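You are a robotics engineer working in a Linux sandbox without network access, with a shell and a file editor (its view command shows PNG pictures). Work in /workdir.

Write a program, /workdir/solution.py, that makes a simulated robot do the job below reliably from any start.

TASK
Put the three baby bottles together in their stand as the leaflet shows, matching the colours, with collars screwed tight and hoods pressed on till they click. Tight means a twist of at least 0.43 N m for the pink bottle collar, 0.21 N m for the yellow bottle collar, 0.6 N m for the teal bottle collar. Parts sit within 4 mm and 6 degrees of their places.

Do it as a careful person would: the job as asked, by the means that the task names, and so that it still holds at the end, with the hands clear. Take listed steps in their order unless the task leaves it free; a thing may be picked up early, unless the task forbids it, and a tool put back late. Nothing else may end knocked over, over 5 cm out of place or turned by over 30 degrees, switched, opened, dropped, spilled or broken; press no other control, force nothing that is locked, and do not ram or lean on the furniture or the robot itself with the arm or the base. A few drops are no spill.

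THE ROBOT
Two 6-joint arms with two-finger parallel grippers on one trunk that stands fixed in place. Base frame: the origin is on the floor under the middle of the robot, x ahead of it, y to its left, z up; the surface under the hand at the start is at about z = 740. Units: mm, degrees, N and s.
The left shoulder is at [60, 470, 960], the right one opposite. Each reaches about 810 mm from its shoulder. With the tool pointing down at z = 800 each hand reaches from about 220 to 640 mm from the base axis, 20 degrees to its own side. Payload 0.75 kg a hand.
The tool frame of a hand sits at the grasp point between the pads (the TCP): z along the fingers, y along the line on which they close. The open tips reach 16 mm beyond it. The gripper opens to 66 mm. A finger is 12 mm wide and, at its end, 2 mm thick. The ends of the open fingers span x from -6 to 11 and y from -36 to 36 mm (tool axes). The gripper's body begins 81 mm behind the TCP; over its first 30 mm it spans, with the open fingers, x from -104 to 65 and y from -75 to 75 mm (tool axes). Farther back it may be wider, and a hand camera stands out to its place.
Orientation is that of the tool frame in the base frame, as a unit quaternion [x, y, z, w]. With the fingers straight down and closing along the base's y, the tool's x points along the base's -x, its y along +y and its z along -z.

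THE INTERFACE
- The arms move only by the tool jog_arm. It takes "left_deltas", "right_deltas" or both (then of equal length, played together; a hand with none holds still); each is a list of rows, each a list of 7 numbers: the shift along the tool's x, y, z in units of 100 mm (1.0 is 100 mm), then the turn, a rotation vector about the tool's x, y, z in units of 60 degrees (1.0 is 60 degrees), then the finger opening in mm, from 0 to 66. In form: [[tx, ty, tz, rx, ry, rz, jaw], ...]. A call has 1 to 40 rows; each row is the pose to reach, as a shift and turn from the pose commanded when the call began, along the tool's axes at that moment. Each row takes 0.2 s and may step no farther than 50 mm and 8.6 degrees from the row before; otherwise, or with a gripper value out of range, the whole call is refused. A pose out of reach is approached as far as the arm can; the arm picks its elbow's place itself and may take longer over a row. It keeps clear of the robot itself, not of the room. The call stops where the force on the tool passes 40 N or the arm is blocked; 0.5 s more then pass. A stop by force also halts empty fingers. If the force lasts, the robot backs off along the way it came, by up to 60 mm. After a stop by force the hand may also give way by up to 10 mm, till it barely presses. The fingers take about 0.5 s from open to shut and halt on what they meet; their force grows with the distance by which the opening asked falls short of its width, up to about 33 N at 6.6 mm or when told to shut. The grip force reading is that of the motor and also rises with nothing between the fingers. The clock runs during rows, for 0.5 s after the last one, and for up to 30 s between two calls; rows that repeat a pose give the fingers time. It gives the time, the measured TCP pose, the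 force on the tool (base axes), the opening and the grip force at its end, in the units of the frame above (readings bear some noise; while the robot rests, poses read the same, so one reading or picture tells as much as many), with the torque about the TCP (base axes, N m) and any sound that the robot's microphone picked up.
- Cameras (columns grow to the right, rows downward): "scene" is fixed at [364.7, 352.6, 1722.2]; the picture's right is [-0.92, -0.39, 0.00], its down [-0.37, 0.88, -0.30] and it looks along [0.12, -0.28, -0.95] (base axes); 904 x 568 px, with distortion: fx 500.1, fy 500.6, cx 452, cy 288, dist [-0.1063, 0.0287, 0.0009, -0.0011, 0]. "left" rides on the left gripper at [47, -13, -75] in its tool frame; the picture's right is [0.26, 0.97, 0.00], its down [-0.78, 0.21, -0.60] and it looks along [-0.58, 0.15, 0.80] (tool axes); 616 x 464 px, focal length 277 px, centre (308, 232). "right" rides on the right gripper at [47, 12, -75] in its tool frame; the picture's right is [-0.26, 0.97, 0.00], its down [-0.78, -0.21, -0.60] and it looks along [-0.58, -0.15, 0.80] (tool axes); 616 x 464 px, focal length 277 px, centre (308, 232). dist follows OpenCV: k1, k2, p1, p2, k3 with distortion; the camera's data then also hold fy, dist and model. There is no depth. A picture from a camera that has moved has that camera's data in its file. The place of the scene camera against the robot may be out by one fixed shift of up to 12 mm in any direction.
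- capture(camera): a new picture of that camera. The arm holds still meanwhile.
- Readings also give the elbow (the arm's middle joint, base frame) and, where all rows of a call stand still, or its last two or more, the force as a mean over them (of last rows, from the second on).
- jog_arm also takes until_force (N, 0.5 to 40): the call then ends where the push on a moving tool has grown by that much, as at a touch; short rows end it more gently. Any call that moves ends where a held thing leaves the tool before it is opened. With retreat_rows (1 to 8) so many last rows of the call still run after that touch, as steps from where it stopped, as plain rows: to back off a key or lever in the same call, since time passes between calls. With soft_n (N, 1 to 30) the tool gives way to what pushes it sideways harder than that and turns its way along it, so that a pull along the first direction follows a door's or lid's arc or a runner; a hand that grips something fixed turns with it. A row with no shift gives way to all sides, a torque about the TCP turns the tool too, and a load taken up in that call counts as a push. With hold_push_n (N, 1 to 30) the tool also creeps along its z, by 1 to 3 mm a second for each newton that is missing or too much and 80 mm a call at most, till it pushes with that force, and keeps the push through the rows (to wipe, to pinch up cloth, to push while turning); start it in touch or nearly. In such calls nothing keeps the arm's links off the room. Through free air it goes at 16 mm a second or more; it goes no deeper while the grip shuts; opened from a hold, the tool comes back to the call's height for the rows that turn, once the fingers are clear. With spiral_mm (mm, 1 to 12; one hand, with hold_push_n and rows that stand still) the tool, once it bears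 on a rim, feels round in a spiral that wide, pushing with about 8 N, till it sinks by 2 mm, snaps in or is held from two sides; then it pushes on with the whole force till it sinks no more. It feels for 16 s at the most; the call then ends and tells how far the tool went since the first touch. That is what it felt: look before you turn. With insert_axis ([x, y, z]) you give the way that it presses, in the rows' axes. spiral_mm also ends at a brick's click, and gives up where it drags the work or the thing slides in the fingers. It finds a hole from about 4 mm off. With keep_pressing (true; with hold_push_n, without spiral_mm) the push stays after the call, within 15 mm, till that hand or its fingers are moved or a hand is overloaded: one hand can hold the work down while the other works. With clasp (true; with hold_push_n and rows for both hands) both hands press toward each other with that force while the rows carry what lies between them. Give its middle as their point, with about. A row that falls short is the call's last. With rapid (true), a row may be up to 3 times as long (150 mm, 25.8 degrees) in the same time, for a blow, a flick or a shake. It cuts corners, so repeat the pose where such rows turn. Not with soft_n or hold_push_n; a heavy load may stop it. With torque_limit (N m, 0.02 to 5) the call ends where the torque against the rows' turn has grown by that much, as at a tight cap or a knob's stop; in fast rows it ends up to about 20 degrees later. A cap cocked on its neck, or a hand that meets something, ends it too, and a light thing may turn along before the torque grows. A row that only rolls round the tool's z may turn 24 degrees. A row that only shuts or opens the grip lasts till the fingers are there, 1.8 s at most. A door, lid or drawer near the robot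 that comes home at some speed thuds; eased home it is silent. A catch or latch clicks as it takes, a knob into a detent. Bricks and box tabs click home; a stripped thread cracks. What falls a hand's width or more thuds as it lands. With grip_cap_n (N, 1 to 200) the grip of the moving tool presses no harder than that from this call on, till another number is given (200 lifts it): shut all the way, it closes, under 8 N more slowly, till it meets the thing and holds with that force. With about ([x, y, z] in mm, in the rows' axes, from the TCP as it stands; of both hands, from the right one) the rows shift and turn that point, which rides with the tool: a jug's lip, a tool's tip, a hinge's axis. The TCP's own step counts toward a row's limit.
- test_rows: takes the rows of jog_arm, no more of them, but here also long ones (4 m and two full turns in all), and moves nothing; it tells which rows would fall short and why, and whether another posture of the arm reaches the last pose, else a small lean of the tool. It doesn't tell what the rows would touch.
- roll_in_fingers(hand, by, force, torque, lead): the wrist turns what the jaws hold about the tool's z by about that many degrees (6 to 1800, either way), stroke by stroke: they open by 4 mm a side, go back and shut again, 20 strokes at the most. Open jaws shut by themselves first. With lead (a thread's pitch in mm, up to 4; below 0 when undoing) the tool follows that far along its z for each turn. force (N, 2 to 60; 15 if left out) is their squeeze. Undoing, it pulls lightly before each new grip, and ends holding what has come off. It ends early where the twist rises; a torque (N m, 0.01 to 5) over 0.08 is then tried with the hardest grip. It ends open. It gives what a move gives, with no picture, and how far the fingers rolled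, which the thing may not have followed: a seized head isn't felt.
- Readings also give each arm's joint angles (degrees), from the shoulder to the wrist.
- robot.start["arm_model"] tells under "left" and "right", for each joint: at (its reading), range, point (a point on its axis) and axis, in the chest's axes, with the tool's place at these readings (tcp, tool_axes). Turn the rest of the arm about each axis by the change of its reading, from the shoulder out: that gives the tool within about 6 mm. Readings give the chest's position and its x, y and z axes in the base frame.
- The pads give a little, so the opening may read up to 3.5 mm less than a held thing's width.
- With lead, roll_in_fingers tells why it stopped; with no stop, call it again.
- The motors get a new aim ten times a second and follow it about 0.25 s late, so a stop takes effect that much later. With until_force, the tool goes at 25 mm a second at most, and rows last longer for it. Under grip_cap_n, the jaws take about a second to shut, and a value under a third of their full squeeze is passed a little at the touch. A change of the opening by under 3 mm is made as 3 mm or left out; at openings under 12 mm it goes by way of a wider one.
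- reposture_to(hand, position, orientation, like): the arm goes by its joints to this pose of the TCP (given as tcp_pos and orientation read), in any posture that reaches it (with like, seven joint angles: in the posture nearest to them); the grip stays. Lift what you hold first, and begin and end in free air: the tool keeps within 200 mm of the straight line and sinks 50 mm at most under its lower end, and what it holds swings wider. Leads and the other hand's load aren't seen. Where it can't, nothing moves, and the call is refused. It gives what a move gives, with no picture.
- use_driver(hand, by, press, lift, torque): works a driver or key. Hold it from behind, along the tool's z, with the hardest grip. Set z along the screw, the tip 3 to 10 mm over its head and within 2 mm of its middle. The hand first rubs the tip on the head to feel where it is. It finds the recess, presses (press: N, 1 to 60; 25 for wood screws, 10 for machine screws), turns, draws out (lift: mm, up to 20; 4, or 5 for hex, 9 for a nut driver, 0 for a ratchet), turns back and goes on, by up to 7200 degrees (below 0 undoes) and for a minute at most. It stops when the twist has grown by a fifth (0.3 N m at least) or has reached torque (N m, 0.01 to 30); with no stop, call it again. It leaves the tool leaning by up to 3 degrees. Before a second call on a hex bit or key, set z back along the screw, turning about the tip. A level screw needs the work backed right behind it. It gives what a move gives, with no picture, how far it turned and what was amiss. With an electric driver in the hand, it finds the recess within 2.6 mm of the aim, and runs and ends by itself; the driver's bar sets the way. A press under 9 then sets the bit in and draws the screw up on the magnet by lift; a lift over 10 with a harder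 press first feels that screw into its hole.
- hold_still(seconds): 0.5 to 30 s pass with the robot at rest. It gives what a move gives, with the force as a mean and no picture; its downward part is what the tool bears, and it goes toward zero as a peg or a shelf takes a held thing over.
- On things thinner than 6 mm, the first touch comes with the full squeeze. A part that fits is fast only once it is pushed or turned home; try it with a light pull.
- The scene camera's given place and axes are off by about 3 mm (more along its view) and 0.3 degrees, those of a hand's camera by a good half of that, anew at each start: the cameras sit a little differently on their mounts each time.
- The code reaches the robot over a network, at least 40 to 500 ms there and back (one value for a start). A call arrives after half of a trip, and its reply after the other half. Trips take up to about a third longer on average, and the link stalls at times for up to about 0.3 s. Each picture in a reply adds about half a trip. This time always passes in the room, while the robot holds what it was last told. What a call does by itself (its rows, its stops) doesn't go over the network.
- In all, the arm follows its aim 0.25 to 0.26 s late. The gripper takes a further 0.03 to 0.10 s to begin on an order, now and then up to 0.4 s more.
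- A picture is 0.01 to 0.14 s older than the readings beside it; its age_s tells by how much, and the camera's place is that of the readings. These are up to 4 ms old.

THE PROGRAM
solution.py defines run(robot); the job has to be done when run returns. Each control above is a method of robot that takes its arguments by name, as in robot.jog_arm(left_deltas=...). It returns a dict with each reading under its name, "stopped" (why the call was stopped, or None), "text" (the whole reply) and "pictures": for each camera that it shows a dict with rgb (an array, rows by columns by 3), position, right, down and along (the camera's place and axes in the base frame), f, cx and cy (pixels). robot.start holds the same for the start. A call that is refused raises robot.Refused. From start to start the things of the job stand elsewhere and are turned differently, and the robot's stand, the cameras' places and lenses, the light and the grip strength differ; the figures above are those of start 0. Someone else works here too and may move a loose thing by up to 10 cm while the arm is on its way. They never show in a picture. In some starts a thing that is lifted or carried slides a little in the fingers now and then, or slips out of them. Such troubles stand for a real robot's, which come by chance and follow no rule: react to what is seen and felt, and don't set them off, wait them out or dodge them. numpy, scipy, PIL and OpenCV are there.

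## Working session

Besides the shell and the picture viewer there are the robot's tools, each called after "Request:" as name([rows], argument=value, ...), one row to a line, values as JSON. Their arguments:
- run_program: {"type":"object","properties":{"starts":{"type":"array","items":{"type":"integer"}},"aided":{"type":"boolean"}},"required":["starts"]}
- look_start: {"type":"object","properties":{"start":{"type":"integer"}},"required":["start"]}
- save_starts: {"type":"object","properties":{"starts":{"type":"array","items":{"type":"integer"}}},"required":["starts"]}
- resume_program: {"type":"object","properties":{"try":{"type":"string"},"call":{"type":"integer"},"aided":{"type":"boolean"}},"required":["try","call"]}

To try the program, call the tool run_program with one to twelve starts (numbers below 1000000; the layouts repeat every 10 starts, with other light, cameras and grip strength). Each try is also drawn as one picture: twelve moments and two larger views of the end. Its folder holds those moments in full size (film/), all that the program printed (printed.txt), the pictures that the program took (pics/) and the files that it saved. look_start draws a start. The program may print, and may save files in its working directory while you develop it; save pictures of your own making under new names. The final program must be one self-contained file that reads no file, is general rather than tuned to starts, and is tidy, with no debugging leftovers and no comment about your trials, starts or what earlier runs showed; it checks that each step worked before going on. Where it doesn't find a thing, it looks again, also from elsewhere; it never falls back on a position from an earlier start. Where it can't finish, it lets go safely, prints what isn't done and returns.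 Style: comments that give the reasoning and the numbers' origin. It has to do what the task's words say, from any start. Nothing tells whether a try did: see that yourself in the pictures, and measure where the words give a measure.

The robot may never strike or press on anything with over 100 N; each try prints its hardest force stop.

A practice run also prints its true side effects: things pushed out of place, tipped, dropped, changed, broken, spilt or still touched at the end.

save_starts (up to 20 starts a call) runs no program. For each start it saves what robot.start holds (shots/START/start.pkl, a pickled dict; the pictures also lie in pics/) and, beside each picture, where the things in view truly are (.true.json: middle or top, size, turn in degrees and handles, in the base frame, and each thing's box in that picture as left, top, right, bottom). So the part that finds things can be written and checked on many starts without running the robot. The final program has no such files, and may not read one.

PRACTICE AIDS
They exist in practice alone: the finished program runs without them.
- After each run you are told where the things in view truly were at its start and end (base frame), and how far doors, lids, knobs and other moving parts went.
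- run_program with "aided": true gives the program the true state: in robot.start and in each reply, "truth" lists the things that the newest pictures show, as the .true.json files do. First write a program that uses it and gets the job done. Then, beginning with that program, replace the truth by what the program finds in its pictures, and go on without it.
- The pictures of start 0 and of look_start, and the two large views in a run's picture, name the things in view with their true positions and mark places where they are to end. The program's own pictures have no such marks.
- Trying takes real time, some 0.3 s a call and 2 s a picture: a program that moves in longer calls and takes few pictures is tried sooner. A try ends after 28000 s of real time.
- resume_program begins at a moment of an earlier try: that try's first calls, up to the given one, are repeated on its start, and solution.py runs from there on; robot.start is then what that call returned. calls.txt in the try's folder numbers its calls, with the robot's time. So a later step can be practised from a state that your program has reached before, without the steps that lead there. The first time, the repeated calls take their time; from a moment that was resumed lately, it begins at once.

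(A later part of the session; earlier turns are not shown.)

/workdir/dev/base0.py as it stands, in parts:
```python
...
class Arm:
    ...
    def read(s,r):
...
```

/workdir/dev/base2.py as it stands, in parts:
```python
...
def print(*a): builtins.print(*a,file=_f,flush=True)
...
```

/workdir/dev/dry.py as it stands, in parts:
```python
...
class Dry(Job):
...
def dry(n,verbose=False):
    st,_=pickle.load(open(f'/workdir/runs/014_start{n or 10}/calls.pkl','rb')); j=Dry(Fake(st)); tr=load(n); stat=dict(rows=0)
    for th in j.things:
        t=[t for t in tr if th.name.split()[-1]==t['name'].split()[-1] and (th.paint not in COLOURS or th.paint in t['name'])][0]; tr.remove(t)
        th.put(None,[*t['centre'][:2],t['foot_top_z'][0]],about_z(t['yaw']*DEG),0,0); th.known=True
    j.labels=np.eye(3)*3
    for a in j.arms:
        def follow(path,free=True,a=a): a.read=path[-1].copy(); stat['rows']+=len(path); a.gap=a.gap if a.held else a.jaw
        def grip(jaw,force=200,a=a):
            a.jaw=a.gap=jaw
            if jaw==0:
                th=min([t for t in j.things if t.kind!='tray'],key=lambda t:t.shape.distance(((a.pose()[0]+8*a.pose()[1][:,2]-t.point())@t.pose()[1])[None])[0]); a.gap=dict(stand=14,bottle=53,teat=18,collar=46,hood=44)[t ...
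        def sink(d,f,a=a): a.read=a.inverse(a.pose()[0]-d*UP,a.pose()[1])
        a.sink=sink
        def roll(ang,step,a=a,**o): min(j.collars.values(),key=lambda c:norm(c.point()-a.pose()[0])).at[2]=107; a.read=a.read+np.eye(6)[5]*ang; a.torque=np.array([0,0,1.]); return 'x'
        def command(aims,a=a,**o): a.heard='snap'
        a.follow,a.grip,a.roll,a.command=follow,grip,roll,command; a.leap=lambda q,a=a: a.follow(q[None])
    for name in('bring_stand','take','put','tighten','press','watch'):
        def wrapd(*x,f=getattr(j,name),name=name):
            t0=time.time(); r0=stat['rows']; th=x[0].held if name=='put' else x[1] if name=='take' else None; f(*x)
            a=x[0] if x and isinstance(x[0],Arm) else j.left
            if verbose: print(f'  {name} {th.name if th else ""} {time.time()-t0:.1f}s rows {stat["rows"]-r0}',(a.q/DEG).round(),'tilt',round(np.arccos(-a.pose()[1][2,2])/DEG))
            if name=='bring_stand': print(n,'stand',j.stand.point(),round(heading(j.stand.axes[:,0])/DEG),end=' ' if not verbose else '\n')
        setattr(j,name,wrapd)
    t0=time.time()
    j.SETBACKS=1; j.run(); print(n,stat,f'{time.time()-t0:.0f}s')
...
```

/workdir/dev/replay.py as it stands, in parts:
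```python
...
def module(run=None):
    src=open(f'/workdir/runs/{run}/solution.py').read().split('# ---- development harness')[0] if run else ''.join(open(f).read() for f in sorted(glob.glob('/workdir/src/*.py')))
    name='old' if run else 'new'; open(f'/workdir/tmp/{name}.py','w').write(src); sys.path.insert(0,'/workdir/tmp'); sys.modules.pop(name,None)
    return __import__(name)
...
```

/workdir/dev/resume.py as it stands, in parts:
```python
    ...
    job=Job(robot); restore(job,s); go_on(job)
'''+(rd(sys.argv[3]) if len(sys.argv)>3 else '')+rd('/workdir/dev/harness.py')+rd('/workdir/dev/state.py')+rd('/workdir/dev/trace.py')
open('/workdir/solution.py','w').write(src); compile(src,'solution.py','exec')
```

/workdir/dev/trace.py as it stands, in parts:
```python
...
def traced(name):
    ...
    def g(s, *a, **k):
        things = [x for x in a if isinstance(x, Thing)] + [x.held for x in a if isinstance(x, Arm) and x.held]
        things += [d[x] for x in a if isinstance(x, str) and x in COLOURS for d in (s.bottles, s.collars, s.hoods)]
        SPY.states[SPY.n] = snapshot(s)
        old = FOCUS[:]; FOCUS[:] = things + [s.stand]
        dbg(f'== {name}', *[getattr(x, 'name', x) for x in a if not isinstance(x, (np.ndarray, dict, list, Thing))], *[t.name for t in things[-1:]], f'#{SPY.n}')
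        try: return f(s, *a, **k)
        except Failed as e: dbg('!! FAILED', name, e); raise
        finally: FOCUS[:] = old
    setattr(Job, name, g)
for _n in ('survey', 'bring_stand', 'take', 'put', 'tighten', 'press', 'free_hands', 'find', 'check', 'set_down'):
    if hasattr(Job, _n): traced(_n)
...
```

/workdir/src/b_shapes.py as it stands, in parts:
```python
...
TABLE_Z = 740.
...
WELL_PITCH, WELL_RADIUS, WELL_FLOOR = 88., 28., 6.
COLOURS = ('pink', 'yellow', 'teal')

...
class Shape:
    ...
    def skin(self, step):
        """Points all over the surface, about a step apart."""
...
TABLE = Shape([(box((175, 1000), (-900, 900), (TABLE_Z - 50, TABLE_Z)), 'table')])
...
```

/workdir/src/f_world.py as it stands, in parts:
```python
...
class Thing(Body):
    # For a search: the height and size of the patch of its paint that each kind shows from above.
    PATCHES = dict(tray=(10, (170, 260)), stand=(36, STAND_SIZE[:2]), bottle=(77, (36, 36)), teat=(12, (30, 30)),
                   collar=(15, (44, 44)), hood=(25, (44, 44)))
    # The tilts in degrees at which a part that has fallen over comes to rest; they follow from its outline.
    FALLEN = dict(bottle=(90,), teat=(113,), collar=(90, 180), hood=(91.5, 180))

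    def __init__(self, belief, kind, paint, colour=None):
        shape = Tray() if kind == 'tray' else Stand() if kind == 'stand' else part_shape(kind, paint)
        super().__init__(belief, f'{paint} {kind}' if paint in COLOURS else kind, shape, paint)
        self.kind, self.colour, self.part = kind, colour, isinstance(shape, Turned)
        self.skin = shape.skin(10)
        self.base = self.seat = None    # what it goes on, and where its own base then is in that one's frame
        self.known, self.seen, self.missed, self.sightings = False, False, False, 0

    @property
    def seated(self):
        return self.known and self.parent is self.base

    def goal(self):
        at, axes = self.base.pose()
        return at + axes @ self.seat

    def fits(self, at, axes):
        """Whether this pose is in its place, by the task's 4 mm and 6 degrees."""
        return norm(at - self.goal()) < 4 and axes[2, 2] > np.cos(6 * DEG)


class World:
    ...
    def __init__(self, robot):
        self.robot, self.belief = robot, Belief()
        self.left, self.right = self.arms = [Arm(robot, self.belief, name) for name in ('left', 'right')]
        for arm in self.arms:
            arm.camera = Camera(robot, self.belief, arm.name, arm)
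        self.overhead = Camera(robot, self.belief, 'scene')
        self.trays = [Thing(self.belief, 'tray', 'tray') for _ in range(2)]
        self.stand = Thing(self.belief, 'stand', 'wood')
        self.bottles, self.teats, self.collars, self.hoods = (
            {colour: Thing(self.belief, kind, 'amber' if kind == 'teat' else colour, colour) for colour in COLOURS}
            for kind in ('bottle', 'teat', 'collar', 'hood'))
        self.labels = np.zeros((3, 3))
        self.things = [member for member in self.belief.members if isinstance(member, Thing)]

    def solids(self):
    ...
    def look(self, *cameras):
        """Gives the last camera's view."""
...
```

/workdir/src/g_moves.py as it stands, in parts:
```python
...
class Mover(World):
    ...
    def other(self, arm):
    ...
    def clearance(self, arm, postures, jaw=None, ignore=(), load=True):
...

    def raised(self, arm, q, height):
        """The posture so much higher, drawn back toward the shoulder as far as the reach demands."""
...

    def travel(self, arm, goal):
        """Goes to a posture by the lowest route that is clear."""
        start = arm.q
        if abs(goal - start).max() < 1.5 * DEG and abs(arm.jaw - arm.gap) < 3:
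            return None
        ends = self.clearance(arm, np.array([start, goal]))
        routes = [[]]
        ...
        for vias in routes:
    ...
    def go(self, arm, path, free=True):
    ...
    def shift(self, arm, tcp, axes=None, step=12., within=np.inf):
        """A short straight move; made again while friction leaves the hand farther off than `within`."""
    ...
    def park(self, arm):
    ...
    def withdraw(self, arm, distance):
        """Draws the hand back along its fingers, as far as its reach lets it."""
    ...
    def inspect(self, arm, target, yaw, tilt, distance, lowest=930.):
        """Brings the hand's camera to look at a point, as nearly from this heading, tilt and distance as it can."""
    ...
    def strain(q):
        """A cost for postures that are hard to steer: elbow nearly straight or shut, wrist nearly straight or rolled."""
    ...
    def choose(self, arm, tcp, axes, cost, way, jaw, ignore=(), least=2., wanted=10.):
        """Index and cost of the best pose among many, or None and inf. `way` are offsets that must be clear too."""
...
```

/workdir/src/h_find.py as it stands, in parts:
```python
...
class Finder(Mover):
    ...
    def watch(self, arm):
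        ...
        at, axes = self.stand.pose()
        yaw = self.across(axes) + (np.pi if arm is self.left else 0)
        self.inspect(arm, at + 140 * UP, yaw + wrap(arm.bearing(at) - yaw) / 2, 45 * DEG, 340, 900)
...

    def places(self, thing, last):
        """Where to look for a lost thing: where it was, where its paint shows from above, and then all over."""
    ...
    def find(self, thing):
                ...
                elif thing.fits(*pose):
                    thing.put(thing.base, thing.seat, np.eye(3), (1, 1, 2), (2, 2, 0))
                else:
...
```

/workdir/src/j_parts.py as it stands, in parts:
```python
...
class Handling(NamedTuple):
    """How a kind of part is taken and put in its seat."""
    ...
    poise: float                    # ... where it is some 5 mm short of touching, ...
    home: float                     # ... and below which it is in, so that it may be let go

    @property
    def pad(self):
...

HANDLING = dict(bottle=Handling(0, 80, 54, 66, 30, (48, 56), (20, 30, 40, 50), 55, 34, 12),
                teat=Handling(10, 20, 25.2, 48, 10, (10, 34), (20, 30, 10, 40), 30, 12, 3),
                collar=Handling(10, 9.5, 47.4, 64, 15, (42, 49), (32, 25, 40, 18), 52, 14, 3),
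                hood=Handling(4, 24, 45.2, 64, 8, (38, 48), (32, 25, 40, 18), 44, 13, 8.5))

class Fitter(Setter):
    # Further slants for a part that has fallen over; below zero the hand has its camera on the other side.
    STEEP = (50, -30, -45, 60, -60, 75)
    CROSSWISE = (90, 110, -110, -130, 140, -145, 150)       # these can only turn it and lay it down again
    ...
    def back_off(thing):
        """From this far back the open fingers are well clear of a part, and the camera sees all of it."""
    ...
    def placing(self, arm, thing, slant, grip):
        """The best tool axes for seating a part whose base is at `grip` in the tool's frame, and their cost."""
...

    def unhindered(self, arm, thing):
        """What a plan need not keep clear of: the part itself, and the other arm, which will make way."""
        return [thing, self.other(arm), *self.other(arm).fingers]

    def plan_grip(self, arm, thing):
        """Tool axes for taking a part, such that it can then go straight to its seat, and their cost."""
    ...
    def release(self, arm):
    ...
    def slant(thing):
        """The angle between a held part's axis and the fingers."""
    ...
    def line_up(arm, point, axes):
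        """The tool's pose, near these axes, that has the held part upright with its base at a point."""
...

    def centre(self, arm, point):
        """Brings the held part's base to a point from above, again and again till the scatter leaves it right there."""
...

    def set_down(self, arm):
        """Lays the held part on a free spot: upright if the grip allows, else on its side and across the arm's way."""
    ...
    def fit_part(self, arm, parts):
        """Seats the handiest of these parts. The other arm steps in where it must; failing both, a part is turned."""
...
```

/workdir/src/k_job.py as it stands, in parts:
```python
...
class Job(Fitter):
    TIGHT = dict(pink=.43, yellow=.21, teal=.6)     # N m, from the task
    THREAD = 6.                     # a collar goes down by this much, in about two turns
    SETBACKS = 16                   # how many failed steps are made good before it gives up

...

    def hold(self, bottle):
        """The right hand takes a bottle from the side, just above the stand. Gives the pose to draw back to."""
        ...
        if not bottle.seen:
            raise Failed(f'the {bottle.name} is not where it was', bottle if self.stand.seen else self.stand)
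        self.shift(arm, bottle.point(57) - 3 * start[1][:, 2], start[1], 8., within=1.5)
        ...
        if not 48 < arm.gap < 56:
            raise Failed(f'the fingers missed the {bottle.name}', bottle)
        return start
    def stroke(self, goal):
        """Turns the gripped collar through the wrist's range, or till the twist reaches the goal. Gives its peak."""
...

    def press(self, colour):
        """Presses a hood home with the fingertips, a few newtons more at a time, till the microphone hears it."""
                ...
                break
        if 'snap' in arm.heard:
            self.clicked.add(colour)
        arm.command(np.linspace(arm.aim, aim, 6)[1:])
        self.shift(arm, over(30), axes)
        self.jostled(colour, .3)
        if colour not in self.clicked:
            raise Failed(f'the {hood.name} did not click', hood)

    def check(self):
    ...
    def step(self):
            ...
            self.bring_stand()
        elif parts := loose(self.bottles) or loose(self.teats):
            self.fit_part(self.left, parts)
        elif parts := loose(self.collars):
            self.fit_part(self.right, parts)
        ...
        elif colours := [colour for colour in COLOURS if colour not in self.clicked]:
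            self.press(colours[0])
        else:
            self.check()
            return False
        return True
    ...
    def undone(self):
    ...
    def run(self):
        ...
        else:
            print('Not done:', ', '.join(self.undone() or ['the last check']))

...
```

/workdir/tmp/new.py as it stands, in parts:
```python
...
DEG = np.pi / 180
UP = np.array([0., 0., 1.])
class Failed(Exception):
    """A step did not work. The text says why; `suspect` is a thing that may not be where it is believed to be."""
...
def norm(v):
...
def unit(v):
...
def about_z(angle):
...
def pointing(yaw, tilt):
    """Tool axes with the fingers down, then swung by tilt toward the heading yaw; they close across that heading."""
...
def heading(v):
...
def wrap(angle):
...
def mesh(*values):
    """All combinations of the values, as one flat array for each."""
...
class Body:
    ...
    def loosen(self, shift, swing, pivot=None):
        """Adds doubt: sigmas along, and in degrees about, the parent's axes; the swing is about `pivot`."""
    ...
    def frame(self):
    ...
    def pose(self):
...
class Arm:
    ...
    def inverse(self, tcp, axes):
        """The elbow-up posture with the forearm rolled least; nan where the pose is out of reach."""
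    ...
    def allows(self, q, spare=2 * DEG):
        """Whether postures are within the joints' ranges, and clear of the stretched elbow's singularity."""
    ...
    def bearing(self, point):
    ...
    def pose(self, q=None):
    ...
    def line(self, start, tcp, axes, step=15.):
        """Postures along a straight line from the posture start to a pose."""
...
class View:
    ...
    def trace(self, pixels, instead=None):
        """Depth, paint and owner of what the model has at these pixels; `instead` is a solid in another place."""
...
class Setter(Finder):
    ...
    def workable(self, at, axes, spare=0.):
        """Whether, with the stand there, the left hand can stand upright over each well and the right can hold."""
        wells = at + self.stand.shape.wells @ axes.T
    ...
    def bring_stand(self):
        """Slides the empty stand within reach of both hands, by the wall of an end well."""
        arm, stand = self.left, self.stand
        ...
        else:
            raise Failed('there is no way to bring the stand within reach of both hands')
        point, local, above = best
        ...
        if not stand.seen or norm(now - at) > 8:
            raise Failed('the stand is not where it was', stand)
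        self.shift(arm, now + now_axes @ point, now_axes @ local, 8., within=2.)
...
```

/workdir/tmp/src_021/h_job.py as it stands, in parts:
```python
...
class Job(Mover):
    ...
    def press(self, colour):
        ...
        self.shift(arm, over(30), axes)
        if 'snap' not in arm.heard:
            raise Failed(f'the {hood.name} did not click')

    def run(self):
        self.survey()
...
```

```bash
cd /workdir && export OMP_NUM_THREADS=1 && cp -r src tmp/src_031 && cat > src/i_stand.py <<'E'


# ----------------------------------------------------------------------------------------------------- the stand

class Setter(Finder):
    """Screwing takes both hands, so the stand is slid to where both reach all of its wells, and afterwards back."""
    LOW = 57.                       # a bottle in its well is held at this height, which just clears the stand

    def holding(self, well, axes, ignore):
        """The pose from which the right hand moves in to hold the bottle in a well, or None; `axes` are the stand's."""
        off = np.radians([0, -8, 8, -16, 16])
        axes = pointing(self.across(axes, self.right.bearing(well)) + off, 80 * DEG)
        tcp = well + (WELL_FLOOR + self.LOW) * UP - 3 * axes[..., 2]
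        way = np.linspace(0, 1, 5)[:, None] * (35 * UP - 70 * axes[:, None, :, 2])
        i, _ = self.choose(self.right, tcp, axes, abs(off) * 5, way, 66, ignore, 1., 8.)
        return None if i is None else (tcp[i] + way[i, -1], axes[i])

    def hold(self, arm, bottle, start, axes):
        """Takes hold of a bottle in its well from the side, coming from `start`."""
        arm.jaw = 66.
        self.travel(arm, arm.inverse(start, axes))
        before = bottle.point()
        self.look(arm.camera, self.other(arm).camera)
        if not bottle.seen or norm(bottle.point() - before) > 8:
            raise Failed(f'the {bottle.name} is not where it was', bottle if self.stand.seen else self.stand)
        self.shift(arm, bottle.point(self.LOW) - 3 * axes[:, 2], axes, 8., within=1.5)
        arm.grip(0)
        if not 48 < arm.gap < 56:
            raise Failed(f'the fingers missed the {bottle.name}', bottle)

    def workable(self, at, axes, spare=0.):
        """Whether, with the stand there, the left hand can stand upright over each well and the right can hold."""
        wells = at + self.stand.shape.wells @ axes.T
        if norm((wells - self.left.shoulder)[:, :2]).max() > 560 - spare:       # its reach above a teat is 575
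            return False
        if norm((wells - self.right.shoulder)[:, :2]).max() > 700 - spare:      # for collars, at a tilt of 40 degrees
            return False
        ignore = [self.left, *self.left.fingers, self.stand] + [thing for thing in self.things if thing.part
                                                                and (thing.kind != 'hood' or thing.seated)]
        return all(self.holding(well, axes, ignore) for well in wells)

    def elbow_room(self, ats, axes):
        """The stand's clearance from what lies on the table, for each of many poses."""
        rim = self.stand.skin[self.stand.skin[:, 2] < 15]
        ignore = [TABLE, self.stand, *self.arms, *self.left.fingers, *self.right.fingers]
        return self.room(ats[:, None] + rim @ axes.swapaxes(1, 2), ignore + [t for t in self.things if t.seated])

    def near_well(self):
        """The end well that is nearer the left arm, in the stand's frame."""
        at, axes = self.stand.pose()
        return min(self.stand.shape.wells[::2], key=lambda well: norm(at + axes @ well - self.left.shoulder))

    def work_poses(self):
        """Free and workable poses of the stand, the best first.

        A row that points at the robot, a little left of the middle, is as near as can be to both shoulders.
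        """
        offs = np.mgrid[-20:61:10, -40:101:20, -30:21:10].reshape(3, -1).T
        for dx, dy, yaw in offs[np.argsort(norm(offs / [20, 20, 10]), kind='stable')]:
            at, axes = np.array([345 + dx, 90 + dy, TABLE_Z]), about_z((170 + yaw) * DEG - heading(self.near_well()))
            if self.elbow_room(at[None], axes[None])[0] > 10 and self.workable(at, axes, 15):
                yield at, axes

    def drags(self, well):
        """Ways of the stand to a work pose, as positions and axes. The well leads and the rest trails behind it."""
        at, axes = self.stand.pose()
        t = np.linspace(0, 1, 46)
        for goal, last in self.work_poses():
            swing, a, b = heading((last @ axes.T)[:, 0]), at + axes @ well, goal + last @ well
            for power, bulge in ((1, 0), (.7, 0), (1.5, 0), (1, 40), (1, -40), (1.5, 40), (.7, -40)):
                turned = about_z(swing * (t ** power if power >= 1 else 1 - (1 - t) ** (1 / power))) @ axes
                aside = np.outer(4 * t * (1 - t) * bulge, unit(np.cross(UP, b - a)))
                ats = a + np.outer(t, b - a) + aside - turned @ well
                room = self.elbow_room(ats, turned)
                if (room > np.minimum(room[0] - 3 + 15 * t, 12)).all():
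                    yield ats, turned

    def plan_drag(self, arm):
        """A way for the stand, and a grip on it (a point and tool axes in its frame) that lasts all along that way."""
        well = self.near_well()
        walls = [well + unit(well) * 37.5, well + [0, 35, 0], well - [0, 35, 0]]    # middles of its three thin walls
        grips = [(wall + 27 * UP - local @ [3.5, 0, 8], local, tilt)
                 for wall in walls for side in (1, -1) for tilt in (0, 15, 30)
                 for local in [pointing(heading(wall - well) + side * np.pi / 2, tilt * DEG)]]
        for ats, turned in islice(self.drags(well), 12):
            best, best_cost = None, np.inf
            for point, local, tilt in grips:
                path = arm.inverse(ats + turned @ point, turned @ local)
                above = arm.inverse(ats[::45] + turned[::45] @ point + 50 * UP, turned[::45] @ local)
                cost = self.strain(path).max() + tilt / 15
                if (cost < best_cost and arm.allows(np.vstack([path, above]), 8 * DEG).all()
                        and abs(np.diff(path, axis=0)).max() < 10 * DEG
                        and self.clearance(arm, np.vstack([path[::3], above]), 40, [self.stand]).min() > 5):
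                    best, best_cost = (ats, turned, point, local), cost
            if best:
                return best
        raise Failed('there is no way to bring the stand within reach of both hands', self.stand)

    def bring_stand(self):
        """Slides the empty stand within reach of both hands, by the wall of an end well."""
        arm, stand = self.left, self.stand
        self.park(self.right)
        ats, turned, point, local = self.plan_drag(arm)
        arm.jaw = 42.
        self.travel(arm, arm.inverse(ats[0] + turned[0] @ point + 50 * UP, turned[0] @ local))
        self.look(arm.camera)
        at, axes = stand.pose()
        if not stand.seen or norm(at - ats[0]) > 8:
            raise Failed('the stand is not where it was', stand)
        self.shift(arm, at + axes @ point, axes @ local, 8., within=2.)
        arm.grip(0)
        if not 10 < arm.gap < 22:
            raise Failed('the fingers missed the wall of the well', stand)
        self.home = self.home or (at, axes)
        self.go(arm, arm.inverse(ats + turned @ point + np.outer(np.linspace(1, 0, 46), at - ats[0]), turned @ local))
        stand.put(None, ats[-1], turned[-1], (6, 6, .2), (.05, .05, 4), ats[-1] + turned[-1] @ point)
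        arm.grip(36)
        self.shift(arm, arm.pose()[0] + 50 * UP)
        self.review_stand(arm)

    def review_stand(self, arm):
        self.inspect(arm, self.stand.point(30), arm.bearing(self.stand.point()), 25 * DEG, 320)
        self.look(arm.camera, self.overhead)
        if not self.stand.seen:
            raise Failed('the stand has not followed the hand', self.stand)

    def swing(self, well, target):
        """The stand's positions and axes as an end well swings round the other to a point, drawing that one along."""
        at, axes = self.stand.pose()
        pivot, t = at - axes @ well, np.linspace(0, 1, 16)
        angles = heading(axes @ well) + t * wrap(heading(target - pivot) - heading(axes @ well))
        radii = 2 * WELL_PITCH + t * max(norm(target - pivot) - 2 * WELL_PITCH, 0)      # pushed, it would jackknife
        leads, yaws = pivot + about_z(angles)[..., 0] * radii[:, None], []
        for lead in leads:
            pivot = lead + 2 * WELL_PITCH * unit(pivot - lead)
            yaws.append(heading(lead - pivot) - heading(well))
        return leads - about_z(yaws) @ well, about_z(yaws)

    def shunts(self, bottle, goal):
        """For each arm: how it best leads this end bottle toward the stand's goal, as (what is left to do, plan)."""
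        stand, well, now = self.stand, bottle.seat * [1, 1, 0], (self.stand.at, self.stand.axes)
        ats, turned = self.swing(well, goal[0] + goal[1] @ well)
        room = self.elbow_room(ats, turned)
        left = sum(norm(ats + turned @ end - goal[0] - goal[1] @ end) for end in (well, -well))
        axes = pointing(*mesh(np.arange(0, 360, 10) * DEG, np.radians([64, 70, 76])))   # any steeper meets the hood
        for arm in self.arms:
            # Each grip is tried at each pose of the way, and drawn back from there.
            tcp = (ats + turned @ bottle.seat + self.LOW * UP)[:, None, None] - axes[..., 2] * [[[3]], [[73]]]
            postures = arm.inverse(tcp, axes)
            smooth = abs(np.diff(postures, axis=0, prepend=postures[:1, :1].repeat(2, 1))).max(-1) < 40 * DEG
            cost = np.where(arm.allows(postures, 5 * DEG) & smooth & (abs(postures[..., 4]) > 15 * DEG),
                            self.strain(postures), np.inf).max(1)
            for k in range(len(ats)):
                cost[k] = cost[:k + 1].max(0)
                alive = np.flatnonzero(cost[k] < np.inf)
                if not len(alive) or room[k] < min(room[0] - 1, 12):
                    break
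                stand.at, stand.axes = ats[k], turned[k]
                clear = self.clearance(arm, postures[k, :, alive].reshape(-1, 6), 66, self.unhindered(arm, bottle))
                stand.at, stand.axes = now
                clear = clear.reshape(-1, 2).min(1)
                cost[k, alive] = np.maximum(cost[k, alive], np.where(clear > 3, (12 - clear) / 2, np.inf))
                i = cost[k].argmin()
                if left[k] < left[0] - 10:
                    yield left[k] + 5 * cost[k, i], (arm, bottle, ats[:k + 1], turned[:k + 1], axes[i])

    def shunt(self, goal):
        """Slides one end of the filled stand toward a pose, by the bottle in it."""
        ends = [bottle for bottle in self.bottles.values() if bottle.seat[0]]
        cost, plan = min((way for bottle in ends if goal for way in self.shunts(bottle, goal)),
                         key=lambda way: way[0], default=(np.inf, None))
        if cost == np.inf:
            raise Failed('there is no way to slide the stand')
        arm, bottle, ats, turned, axes = plan
        points = ats + turned @ bottle.seat + self.LOW * UP - 3 * axes[:, 2]
        self.park(self.other(arm))
        self.hold(arm, bottle, points[0] - 70 * axes[:, 2], axes)
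        # Half steps keep it slow; the hand stays 1 mm low, so as not to lift the bottle in its well.
        points = np.repeat(points + arm.pose()[0] - points[0] - UP, 2, axis=0)
        self.go(arm, arm.inverse((points[1:] + points[:-1]) / 2, axes), free=False)
        self.stand.put(None, ats[-1], turned[-1], (5, 5, .2), (.05, .05, 5), points[-1])
        arm.grip(66)
        self.withdraw(arm, 70)
        self.review_stand(arm)

    def astray(self):
        """Whether the stand is out of its first place by more than half of what the task allows."""
        at, axes = self.stand.pose()
        return self.home and (norm(at - self.home[0]) > 25 or axes[:, 0] @ self.home[1][:, 0] < np.cos(15 * DEG))
E
python3 - <<'E'
def sub(f,*pairs):
    s=open('/workdir/src/'+f).read()
    for a,b in pairs:
        assert a in s,(f,a)
        s=s.replace(a,b)
    open('/workdir/src/'+f,'w').write(s)
open('/workdir/dev/ed.py','w').write('''def sub(f,*pairs):
    s=open('/workdir/src/'+f).read()
    for a,b in pairs:
        assert a in s,(f,a)
        s=s.replace(a,b)
    open('/workdir/src/'+f,'w').write(s)
def between(f,a,b,new):
    s=open('/workdir/src/'+f).read(); i=s.index(a); j=s.index(b,i+1) if b else len(s)
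    open('/workdir/src/'+f,'w').write(s[:i]+new+s[j:])
''')
exec(open('/workdir/dev/ed.py').read())
sub('f_world.py',('''        """Whether this pose is in its place, by the task's 4 mm and 6 degrees."""
        return norm(at - self.goal()) < 4 and axes[2, 2] > np.cos(6 * DEG)
''','''        """Whether this pose is in its place, by the task's 4 mm and 6 degrees; a collar may be screwed down."""
        off = at - self.goal()
        off[2] -= np.clip(off[2], -THREAD, 0) * (self.kind == 'collar')
        return norm(off) < 4 and axes[2, 2] > np.cos(6 * DEG)
'''),("        self.labels = np.zeros((3, 3))\n","        self.labels = np.zeros((3, 3))\n        self.home = None                # the stand's pose before the robot moved it\n"))
sub('b_shapes.py',("COLOURS = (","THREAD = 6.                         # a collar goes down by this much as it is screwed on, in a little over two turns\nCOLOURS = ("))
sub('g_moves.py',("        start = arm.q\n        if abs(goal","        start = arm.q\n        if not arm.allows(goal, 0):\n            raise Failed(f'the {arm.name} arm cannot reach')\n        if abs(goal"),
("    def raised(self",'''    def unhindered(self, arm, thing):
        """What a plan need not keep clear of: the thing itself, and the other arm, which will make way."""
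        return [thing, self.other(arm), *self.other(arm).fingers]

    def raised(self'''))
between('h_find.py',"        yaw = self.across(axes)","    def places",'''        yaw = (self.across(axes, arm.bearing(at)) + arm.bearing(at)) / 2
        self.inspect(arm, at + 140 * UP, yaw, 45 * DEG, 340, 900)

    @staticmethod
    def across(axes, near):
        """Of the two headings across a stand with these axes, the one nearer to `near`."""
        return near + wrap(2 * (heading(axes[:, 1]) - near)) / 2

''')
between('j_parts.py',"    def unhindered","    def plan_grip","")
between('j_parts.py',"    home: float ","\n    @property",'''    home: float                     # ... and below which it is in, so that it may be let go
    aim: float                      # how well it must be centred there
''')
between('j_parts.py',"HANDLING = dict(","\n\nclass Fitter",'''HANDLING = dict(bottle=Handling(0, 80, 54, 66, 30, (48, 56), (20, 30, 40, 50), 55, 35, 6, 1.),
                teat=Handling(10, 20, 25, 48, 10, (10, 34), (20, 30, 10, 40), 30, 13, 3, .9),
                collar=Handling(10, 9.5, 47.4, 64, 20, (42, 49), (32, 25, 40, 18), 52, 15, 3, .5),
                hood=Handling(4, 24, 45.1, 64, 11, (38, 48), (32, 25, 40, 18), 44, 13, 2.5, .5))
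''')
between('j_parts.py',"    def centre(self","    def set_down",'''    def centre(self, arm, point, within):
        """Brings the held part's base to a point from above, again and again till the scatter leaves it right there."""
        for tries in range(15):
            tcp, axes = self.line_up(arm, point, arm.pose()[1])
            above = arm.line(arm.q, tcp + 5 * UP, axes, 6.)
            if not arm.allows(above).all() or abs(above[-1, 4]) < 12 * DEG:
                raise Failed(f'the {arm.held.name} has to be gripped anew')
            self.go(arm, np.vstack([above, arm.line(above[-1], tcp, axes, 3.)]))
            if norm((arm.held.point() - point)[:2]) < within + .04 * tries:
                break

    def jostled(self, colour, lean):
        """After a touch the stand may have slid, and the bottle and its teat may be anywhere within their play."""
        self.stand.loosen((1, 1, 0), (0, 0, .4))
        for part, play in ((self.bottles[colour], .7), (self.teats[colour], 1.)):
            if part.seated:
                part.put(part.base, part.seat, np.eye(3), (play, play, .3), (lean, lean, 0))

    def look_at_load(self, arm, slide=0.):
        """Looks at the held part with both hands' cameras. It may have slid by so many mm and thrice the degrees."""
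        thing = arm.held
        how = HANDLING[thing.kind]
        thing.loosen(slide * np.array([1, .2, 1]), slide * np.array([.3, 3, .3]), how.pad)
        self.look(arm.camera, self.other(arm).camera)
        if not thing.seen or not how.gaps[0] < arm.gap < how.gaps[1]:
            raise Failed(f'the {thing.name} is not in the fingers as it was')

    def try_seat(self, arm, share):
        """Centres the held part over its seat and lowers it with a light touch. Gives whether it has gone in.

        A collar has to pass the teat's flange and then the neck, so it is aimed between the two, by that share.
        """
        thing = arm.held
        how, teat = HANDLING[thing.kind], self.teats[thing.colour]
        flange = lambda: (teat.point(9) - teat.goal()) * [1, 1, 0] * (thing.kind == 'collar')
        point = lambda: thing.goal() + how.poise * UP + share * flange()
        height = lambda: (thing.point() - thing.goal())[2]
        for _ in range(3):
            self.centre(arm, point(), how.aim)
            self.look_at_load(arm)
            if not thing.base.seen:
                raise Failed(f'the {thing.base.name} is not where it was', self.blame(thing.base))
            if norm((thing.point() - point())[:2]) < how.aim + .3:
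                break
        arm.sink(how.poise, 3)
        # A well has under a millimetre of play. Stirring only helps there: a bottle would sway along with the hand.
        for _ in range(2):
            if thing.kind == 'bottle' and height() > how.home:
                arm.sink(height(), 3, stir=4.5)
        self.jostled(thing.colour, 1.5)
        self.look_at_load(arm, 1.)
        self.jostled(thing.colour, .3)
        return height() < how.home and thing.pose()[1][2, 2] > np.cos(6 * DEG)

    def put(self, arm):
        """Carries the held part to its seat, leaves it there, and sees that it sits right."""
        thing = arm.held
        axes, _ = self.placing(arm, thing, self.slant(thing), thing.at)
        if axes is None:
            raise Failed(f'the seat of the {thing.name} cannot be reached')
        self.travel(arm, arm.inverse(*self.line_up(arm, thing.goal() + HANDLING[thing.kind].hover * UP, axes)))
        self.look_at_load(arm, 1.)
        if not thing.base.seen:
            raise Failed(f'the {thing.base.name} is not where it was', self.blame(thing.base))
        if not any(self.try_seat(arm, share) for share in (.5, .5, .1, .9) * 2):
            raise Failed(f'the {thing.name} does not go in')
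        self.release(arm)
        thing.put(thing.base, thing.seat, np.eye(3), (1, 1, 2), (3, 3, 0))
        self.withdraw(arm, self.back_off(thing))
        self.look(arm.camera, self.other(arm).camera)
        if not thing.seen or not thing.fits(*thing.pose()):
            raise Failed(f'the {thing.name} is not seated', thing)

''')
sub('h_find.py',("    def places(self",'''    def blame(self, thing):
        """What to look for when a thing in the stand is not seen."""
        return thing if self.stand.seen else self.stand

    def places(self'''),
("thing.put(thing.base, thing.seat, np.eye(3), (1, 1, 2), (2, 2, 0))","thing.put(thing.base, thing.seat + (pose[0] - thing.goal()) * UP, np.eye(3), (1, 1, 2), (2, 2, 0))"))
sub('i_stand.py',("bottle if self.stand.seen else self.stand","self.blame(bottle)"))
between('k_job.py',"    def hold(self","    def press(self",'''    def stroke(self, goal, pace):
        """Turns the gripped collar through the wrist's range, or till the twist reaches the goal. Gives its peak."""
        arm, peak, wary, stale = self.left, 0., 0, 0
        while arm.read[5] < 148 * DEG and peak < goal and stale < 20:
            if wary:
                # The wrist winds up by 0.2 N m a degree, so the last of the way goes in small steps.
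                stopped = arm.roll(DEG, DEG)
                wary = 10 if arm.torque[2] > .15 else wary - 1
                stale = stale + 1 if .15 < arm.torque[2] < peak else 0      # no gain: one of the grips slips
            else:
                stopped = arm.roll(min(152 * DEG - arm.read[5], 39 * pace), pace, torque_limit=.12)
                wary = 10 if stopped or arm.torque[2] > .2 else 0
            peak = max(peak, arm.torque[2])
            if stopped == 'out of reach':
                break
        return peak

    def tighten(self, colour):
        """The right hand holds the bottle while the left screws its collar down."""
        arm, bottle, collar = self.left, self.bottles[colour], self.collars[colour]
        axes = pointing(arm.bearing(collar.point()) + 130 * DEG, 0)     # the wrist wound back for a long stroke
        arm.jaw = 62.
        if self.right.pose()[1][2, 2] < -.5:
            self.park(self.right)
        self.travel(arm, arm.inverse(collar.point(66), axes))
        start = self.holding(bottle.point(-WELL_FLOOR), self.stand.pose()[1], [])
        if not start:
            raise Failed(f'the {bottle.name} cannot be held')
        self.hold(self.right, bottle, *start)
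        # The wrist's own friction adds about 0.05 N m to the reading; the rest of the margins is for safety.
        enough, goal, peak = self.TIGHT[colour] + .1, self.TIGHT[colour] + .22, 0.
        for strokes in range(8):
            self.jostled(colour, 1.)
            self.look(arm.camera)
            if collar.missed:
                raise Failed(f'the {collar.name} is not on its bottle', collar)
            self.shift(arm, collar.point(17), pointing(heading(arm.pose()[1][:, 1]) - np.pi / 2, 0), 8., within=1.8)
            arm.grip(0)
            if not 42 < arm.gap < 49:
                raise Failed(f'the fingers missed the {collar.name}', collar)
            # The thread outlasts two strokes. Then it goes slowly, as a stop comes a quarter of a second late.
            peak = self.stroke(goal, (5 if strokes < 2 else 1.5) * DEG)
            arm.grip(62)
            collar.loosen((.3, .3, 1.5), .5)
            if peak >= enough:
                break
            arm.roll(-130 * DEG - arm.read[5], 20 * DEG)
        self.shift(arm, collar.point(70))
        self.right.grip(66)
        self.shift(self.right, *start)
        self.jostled(colour, .3)
        self.look(self.right.camera, arm.camera)
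        # A cocked collar resists too, but stays high.
        if peak < enough or not collar.seen or collar.at[2] > collar.seat[2] - THREAD / 2:
            raise Failed(f'the {collar.name} does not come tight')
        self.twists[colour] = peak

''')
sub('k_job.py',("    THREAD = 6.                     # a collar goes down by this much, in about two turns\n",""),
("""        if 'snap' in arm.heard:
            self.clicked.add(colour)
""",""),("""        if colour not in self.clicked:
            raise Failed(f'the {hood.name} did not click', hood)
""","""        if 'snap' not in arm.heard:
            raise Failed(f'the {hood.name} did not click', hood)
        self.clicked.add(colour)
"""),
("""        elif parts := loose(self.bottles) or loose(self.teats):
            self.fit_part(self.left, parts)
""","""        elif parts := loose(self.bottles):
            self.fit_part(self.left, parts)
        elif self.undone() and not self.workable(*self.stand.pose()):
            self.home = self.home or self.stand.pose()
            self.shunt(next(self.work_poses(), None))
        elif parts := loose(self.teats):
            self.fit_part(self.left, parts)
"""),("""            self.press(colours[0])
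""","""            self.press(colours[0])
        elif self.astray():
            self.shunt(self.home)
"""),("self.undone() or ['the last check']","self.undone() or ['stand not back' if self.astray() else 'the last check']"))
s=open('/workdir/dev/dry.py').read().replace("'press','watch')","'press','watch','shunt')").replace("            if name=='bring_stand':","            if name=='shunt': print('shunt',j.stand.point()-j.home[0],round(heading((j.stand.axes@j.home[1].T)[:,0])/DEG),end=' ')\n            if name=='bring_stand':").replace("    t0=time.time()\n    j.SET","    hold=j.hold\n    def hold2(a,b,s,ax):\n        hold(a,b,s,ax)\n        if len(j.clicked)==3: print('\\n  ',a.name,b.name,(a.q/DEG).round(),'head',round(heading(ax[:,2])/DEG),'tilt',round(np.arccos(-ax[2,2])/DEG),end=' ')\n    j.hold=hold2\n    t0=time.time()\n    j.SET")
open('/workdir/dev/dry.py','w').write(s)
s=open('/workdir/dev/trace.py').read().replace("'check', 'set_down')","'check', 'set_down', 'shunt')").replace("list, Thing)","list, tuple, Thing)"); open('/workdir/dev/trace.py','w').write(s)
E
sh dev/dry10.sh 2>&1 | sed 's/Twists.*//' | cut -c1-200 | head -70
```

```text
0 stand [345.  90. 740.] -10 
   right teal bottle [ 46.  68.  69. -52. -44.  33.] head 80 tilt 76 shunt [-90.5 -38.3   0. ] 68 
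   left pink bottle [-34.  54.  92. -78.  67. 143.] head -120 tilt 64 shunt [-0.  0.  0.] 0 Done. 
0 {'rows': 1669} 11s
1 stand [345.  90. 740.] -10 
   right teal bottle [ 47.  66.  69. -59. -37.  40.] head 80 tilt 70 shunt [-60.  -55.1   0. ] 55 
   left pink bottle [-42.  53. 114.  31. -65.  -7.] head -70 tilt 76 shunt [-0. -0.  0.] 0 Done. 
1 {'rows': 1656} 12s
2 stand [345.  90. 740.] -10 
   right teal bottle [ 46.  68.  69. -51. -44.  33.] head 80 tilt 76 shunt [-62.  -44.6   0. ] 51 
   left pink bottle [-47.  44. 119.  28. -49.  -8.] head -70 tilt 64 shunt [-0. -0.  0.] 0 Done. 
2 {'rows': 1647} 11s
3 stand [345.  90. 740.] -10 
   right teal bottle [ 50.  66.  74. -31. -40.  20.] head 70 tilt 76 shunt [-69.  -53.3   0. ] 59 
   left pink bottle [-45.  54. 110.  17. -60.  -5.] head -60 tilt 76 shunt [-0. -0.  0.] 0 Done. 
3 {'rows': 1635} 10s
4 stand [345.  90. 740.] -10 
   right teal bottle [ 50.  64.  74. -37. -32.  26.] head 70 tilt 70 shunt [-96.7 -62.4   0. ] 82 
   left pink bottle [-58.  49. 105. -40. -42.  18.] head -30 tilt 64 shunt [-0.  0.  0.] 0 Done. 
4 {'rows': 1638} 9s
5 stand [345.  90. 740.] -10 
   right teal bottle [ 50.  64.  74. -37. -32.  26.] head 70 tilt 70 shunt [-90.6 -69.1   0. ] 81 
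   left pink bottle [-65.  49. 105. -59. -47.  25.] head -20 tilt 64 shunt [-0.  0.  0.] 0 Done. 
5 {'rows': 1666} 11s
6 stand [345.  90. 740.] -10 
   right teal bottle [ 46.  68.  69. -51. -44.  33.] head 80 tilt 76 shunt [-79.  -22.4   0. ] 56 Setback: the left arm has no clear way
Not done: stand not back
6 {'rows': 1495} 12s
7 stand [345.  90. 740.] -10 
   right teal bottle [ 46.  68.  69. -52. -44.  33.] head 80 tilt 76 shunt [-88.4 -32.9   0. ] 65 
   left pink bottle [-66.  48. 108. -47. -46.  20.] head -30 tilt 64 shunt [-0.  0.  0.] 0 Done. 
7 {'rows': 1669} 12s
8 stand [345.  90. 740.] -10 
   right teal bottle [ 47.  66.  69. -59. -37.  40.] head 80 tilt 70 shunt [-111.1  -62.7    0. ] 93 
   left pink bottle [-48.  45. 117.  15. -46.  -5.] head -60 tilt 64 shunt [-0.  0.  0.] 0 Done. 
8 {'rows': 1655} 9s
9 stand [345.  90. 740.] -10 
   right teal bottle [ 46.  68.  69. -52. -44.  33.] head 80 tilt 76 shunt [-117.6   -8.4    0. ] 84 
   left pink bottle [-49.  44. 120.  25. -49.  -7.] head -70 tilt 64 shunt [-0.  0.  0.] 0 Done. 
9 {'rows': 1664} 10s
```

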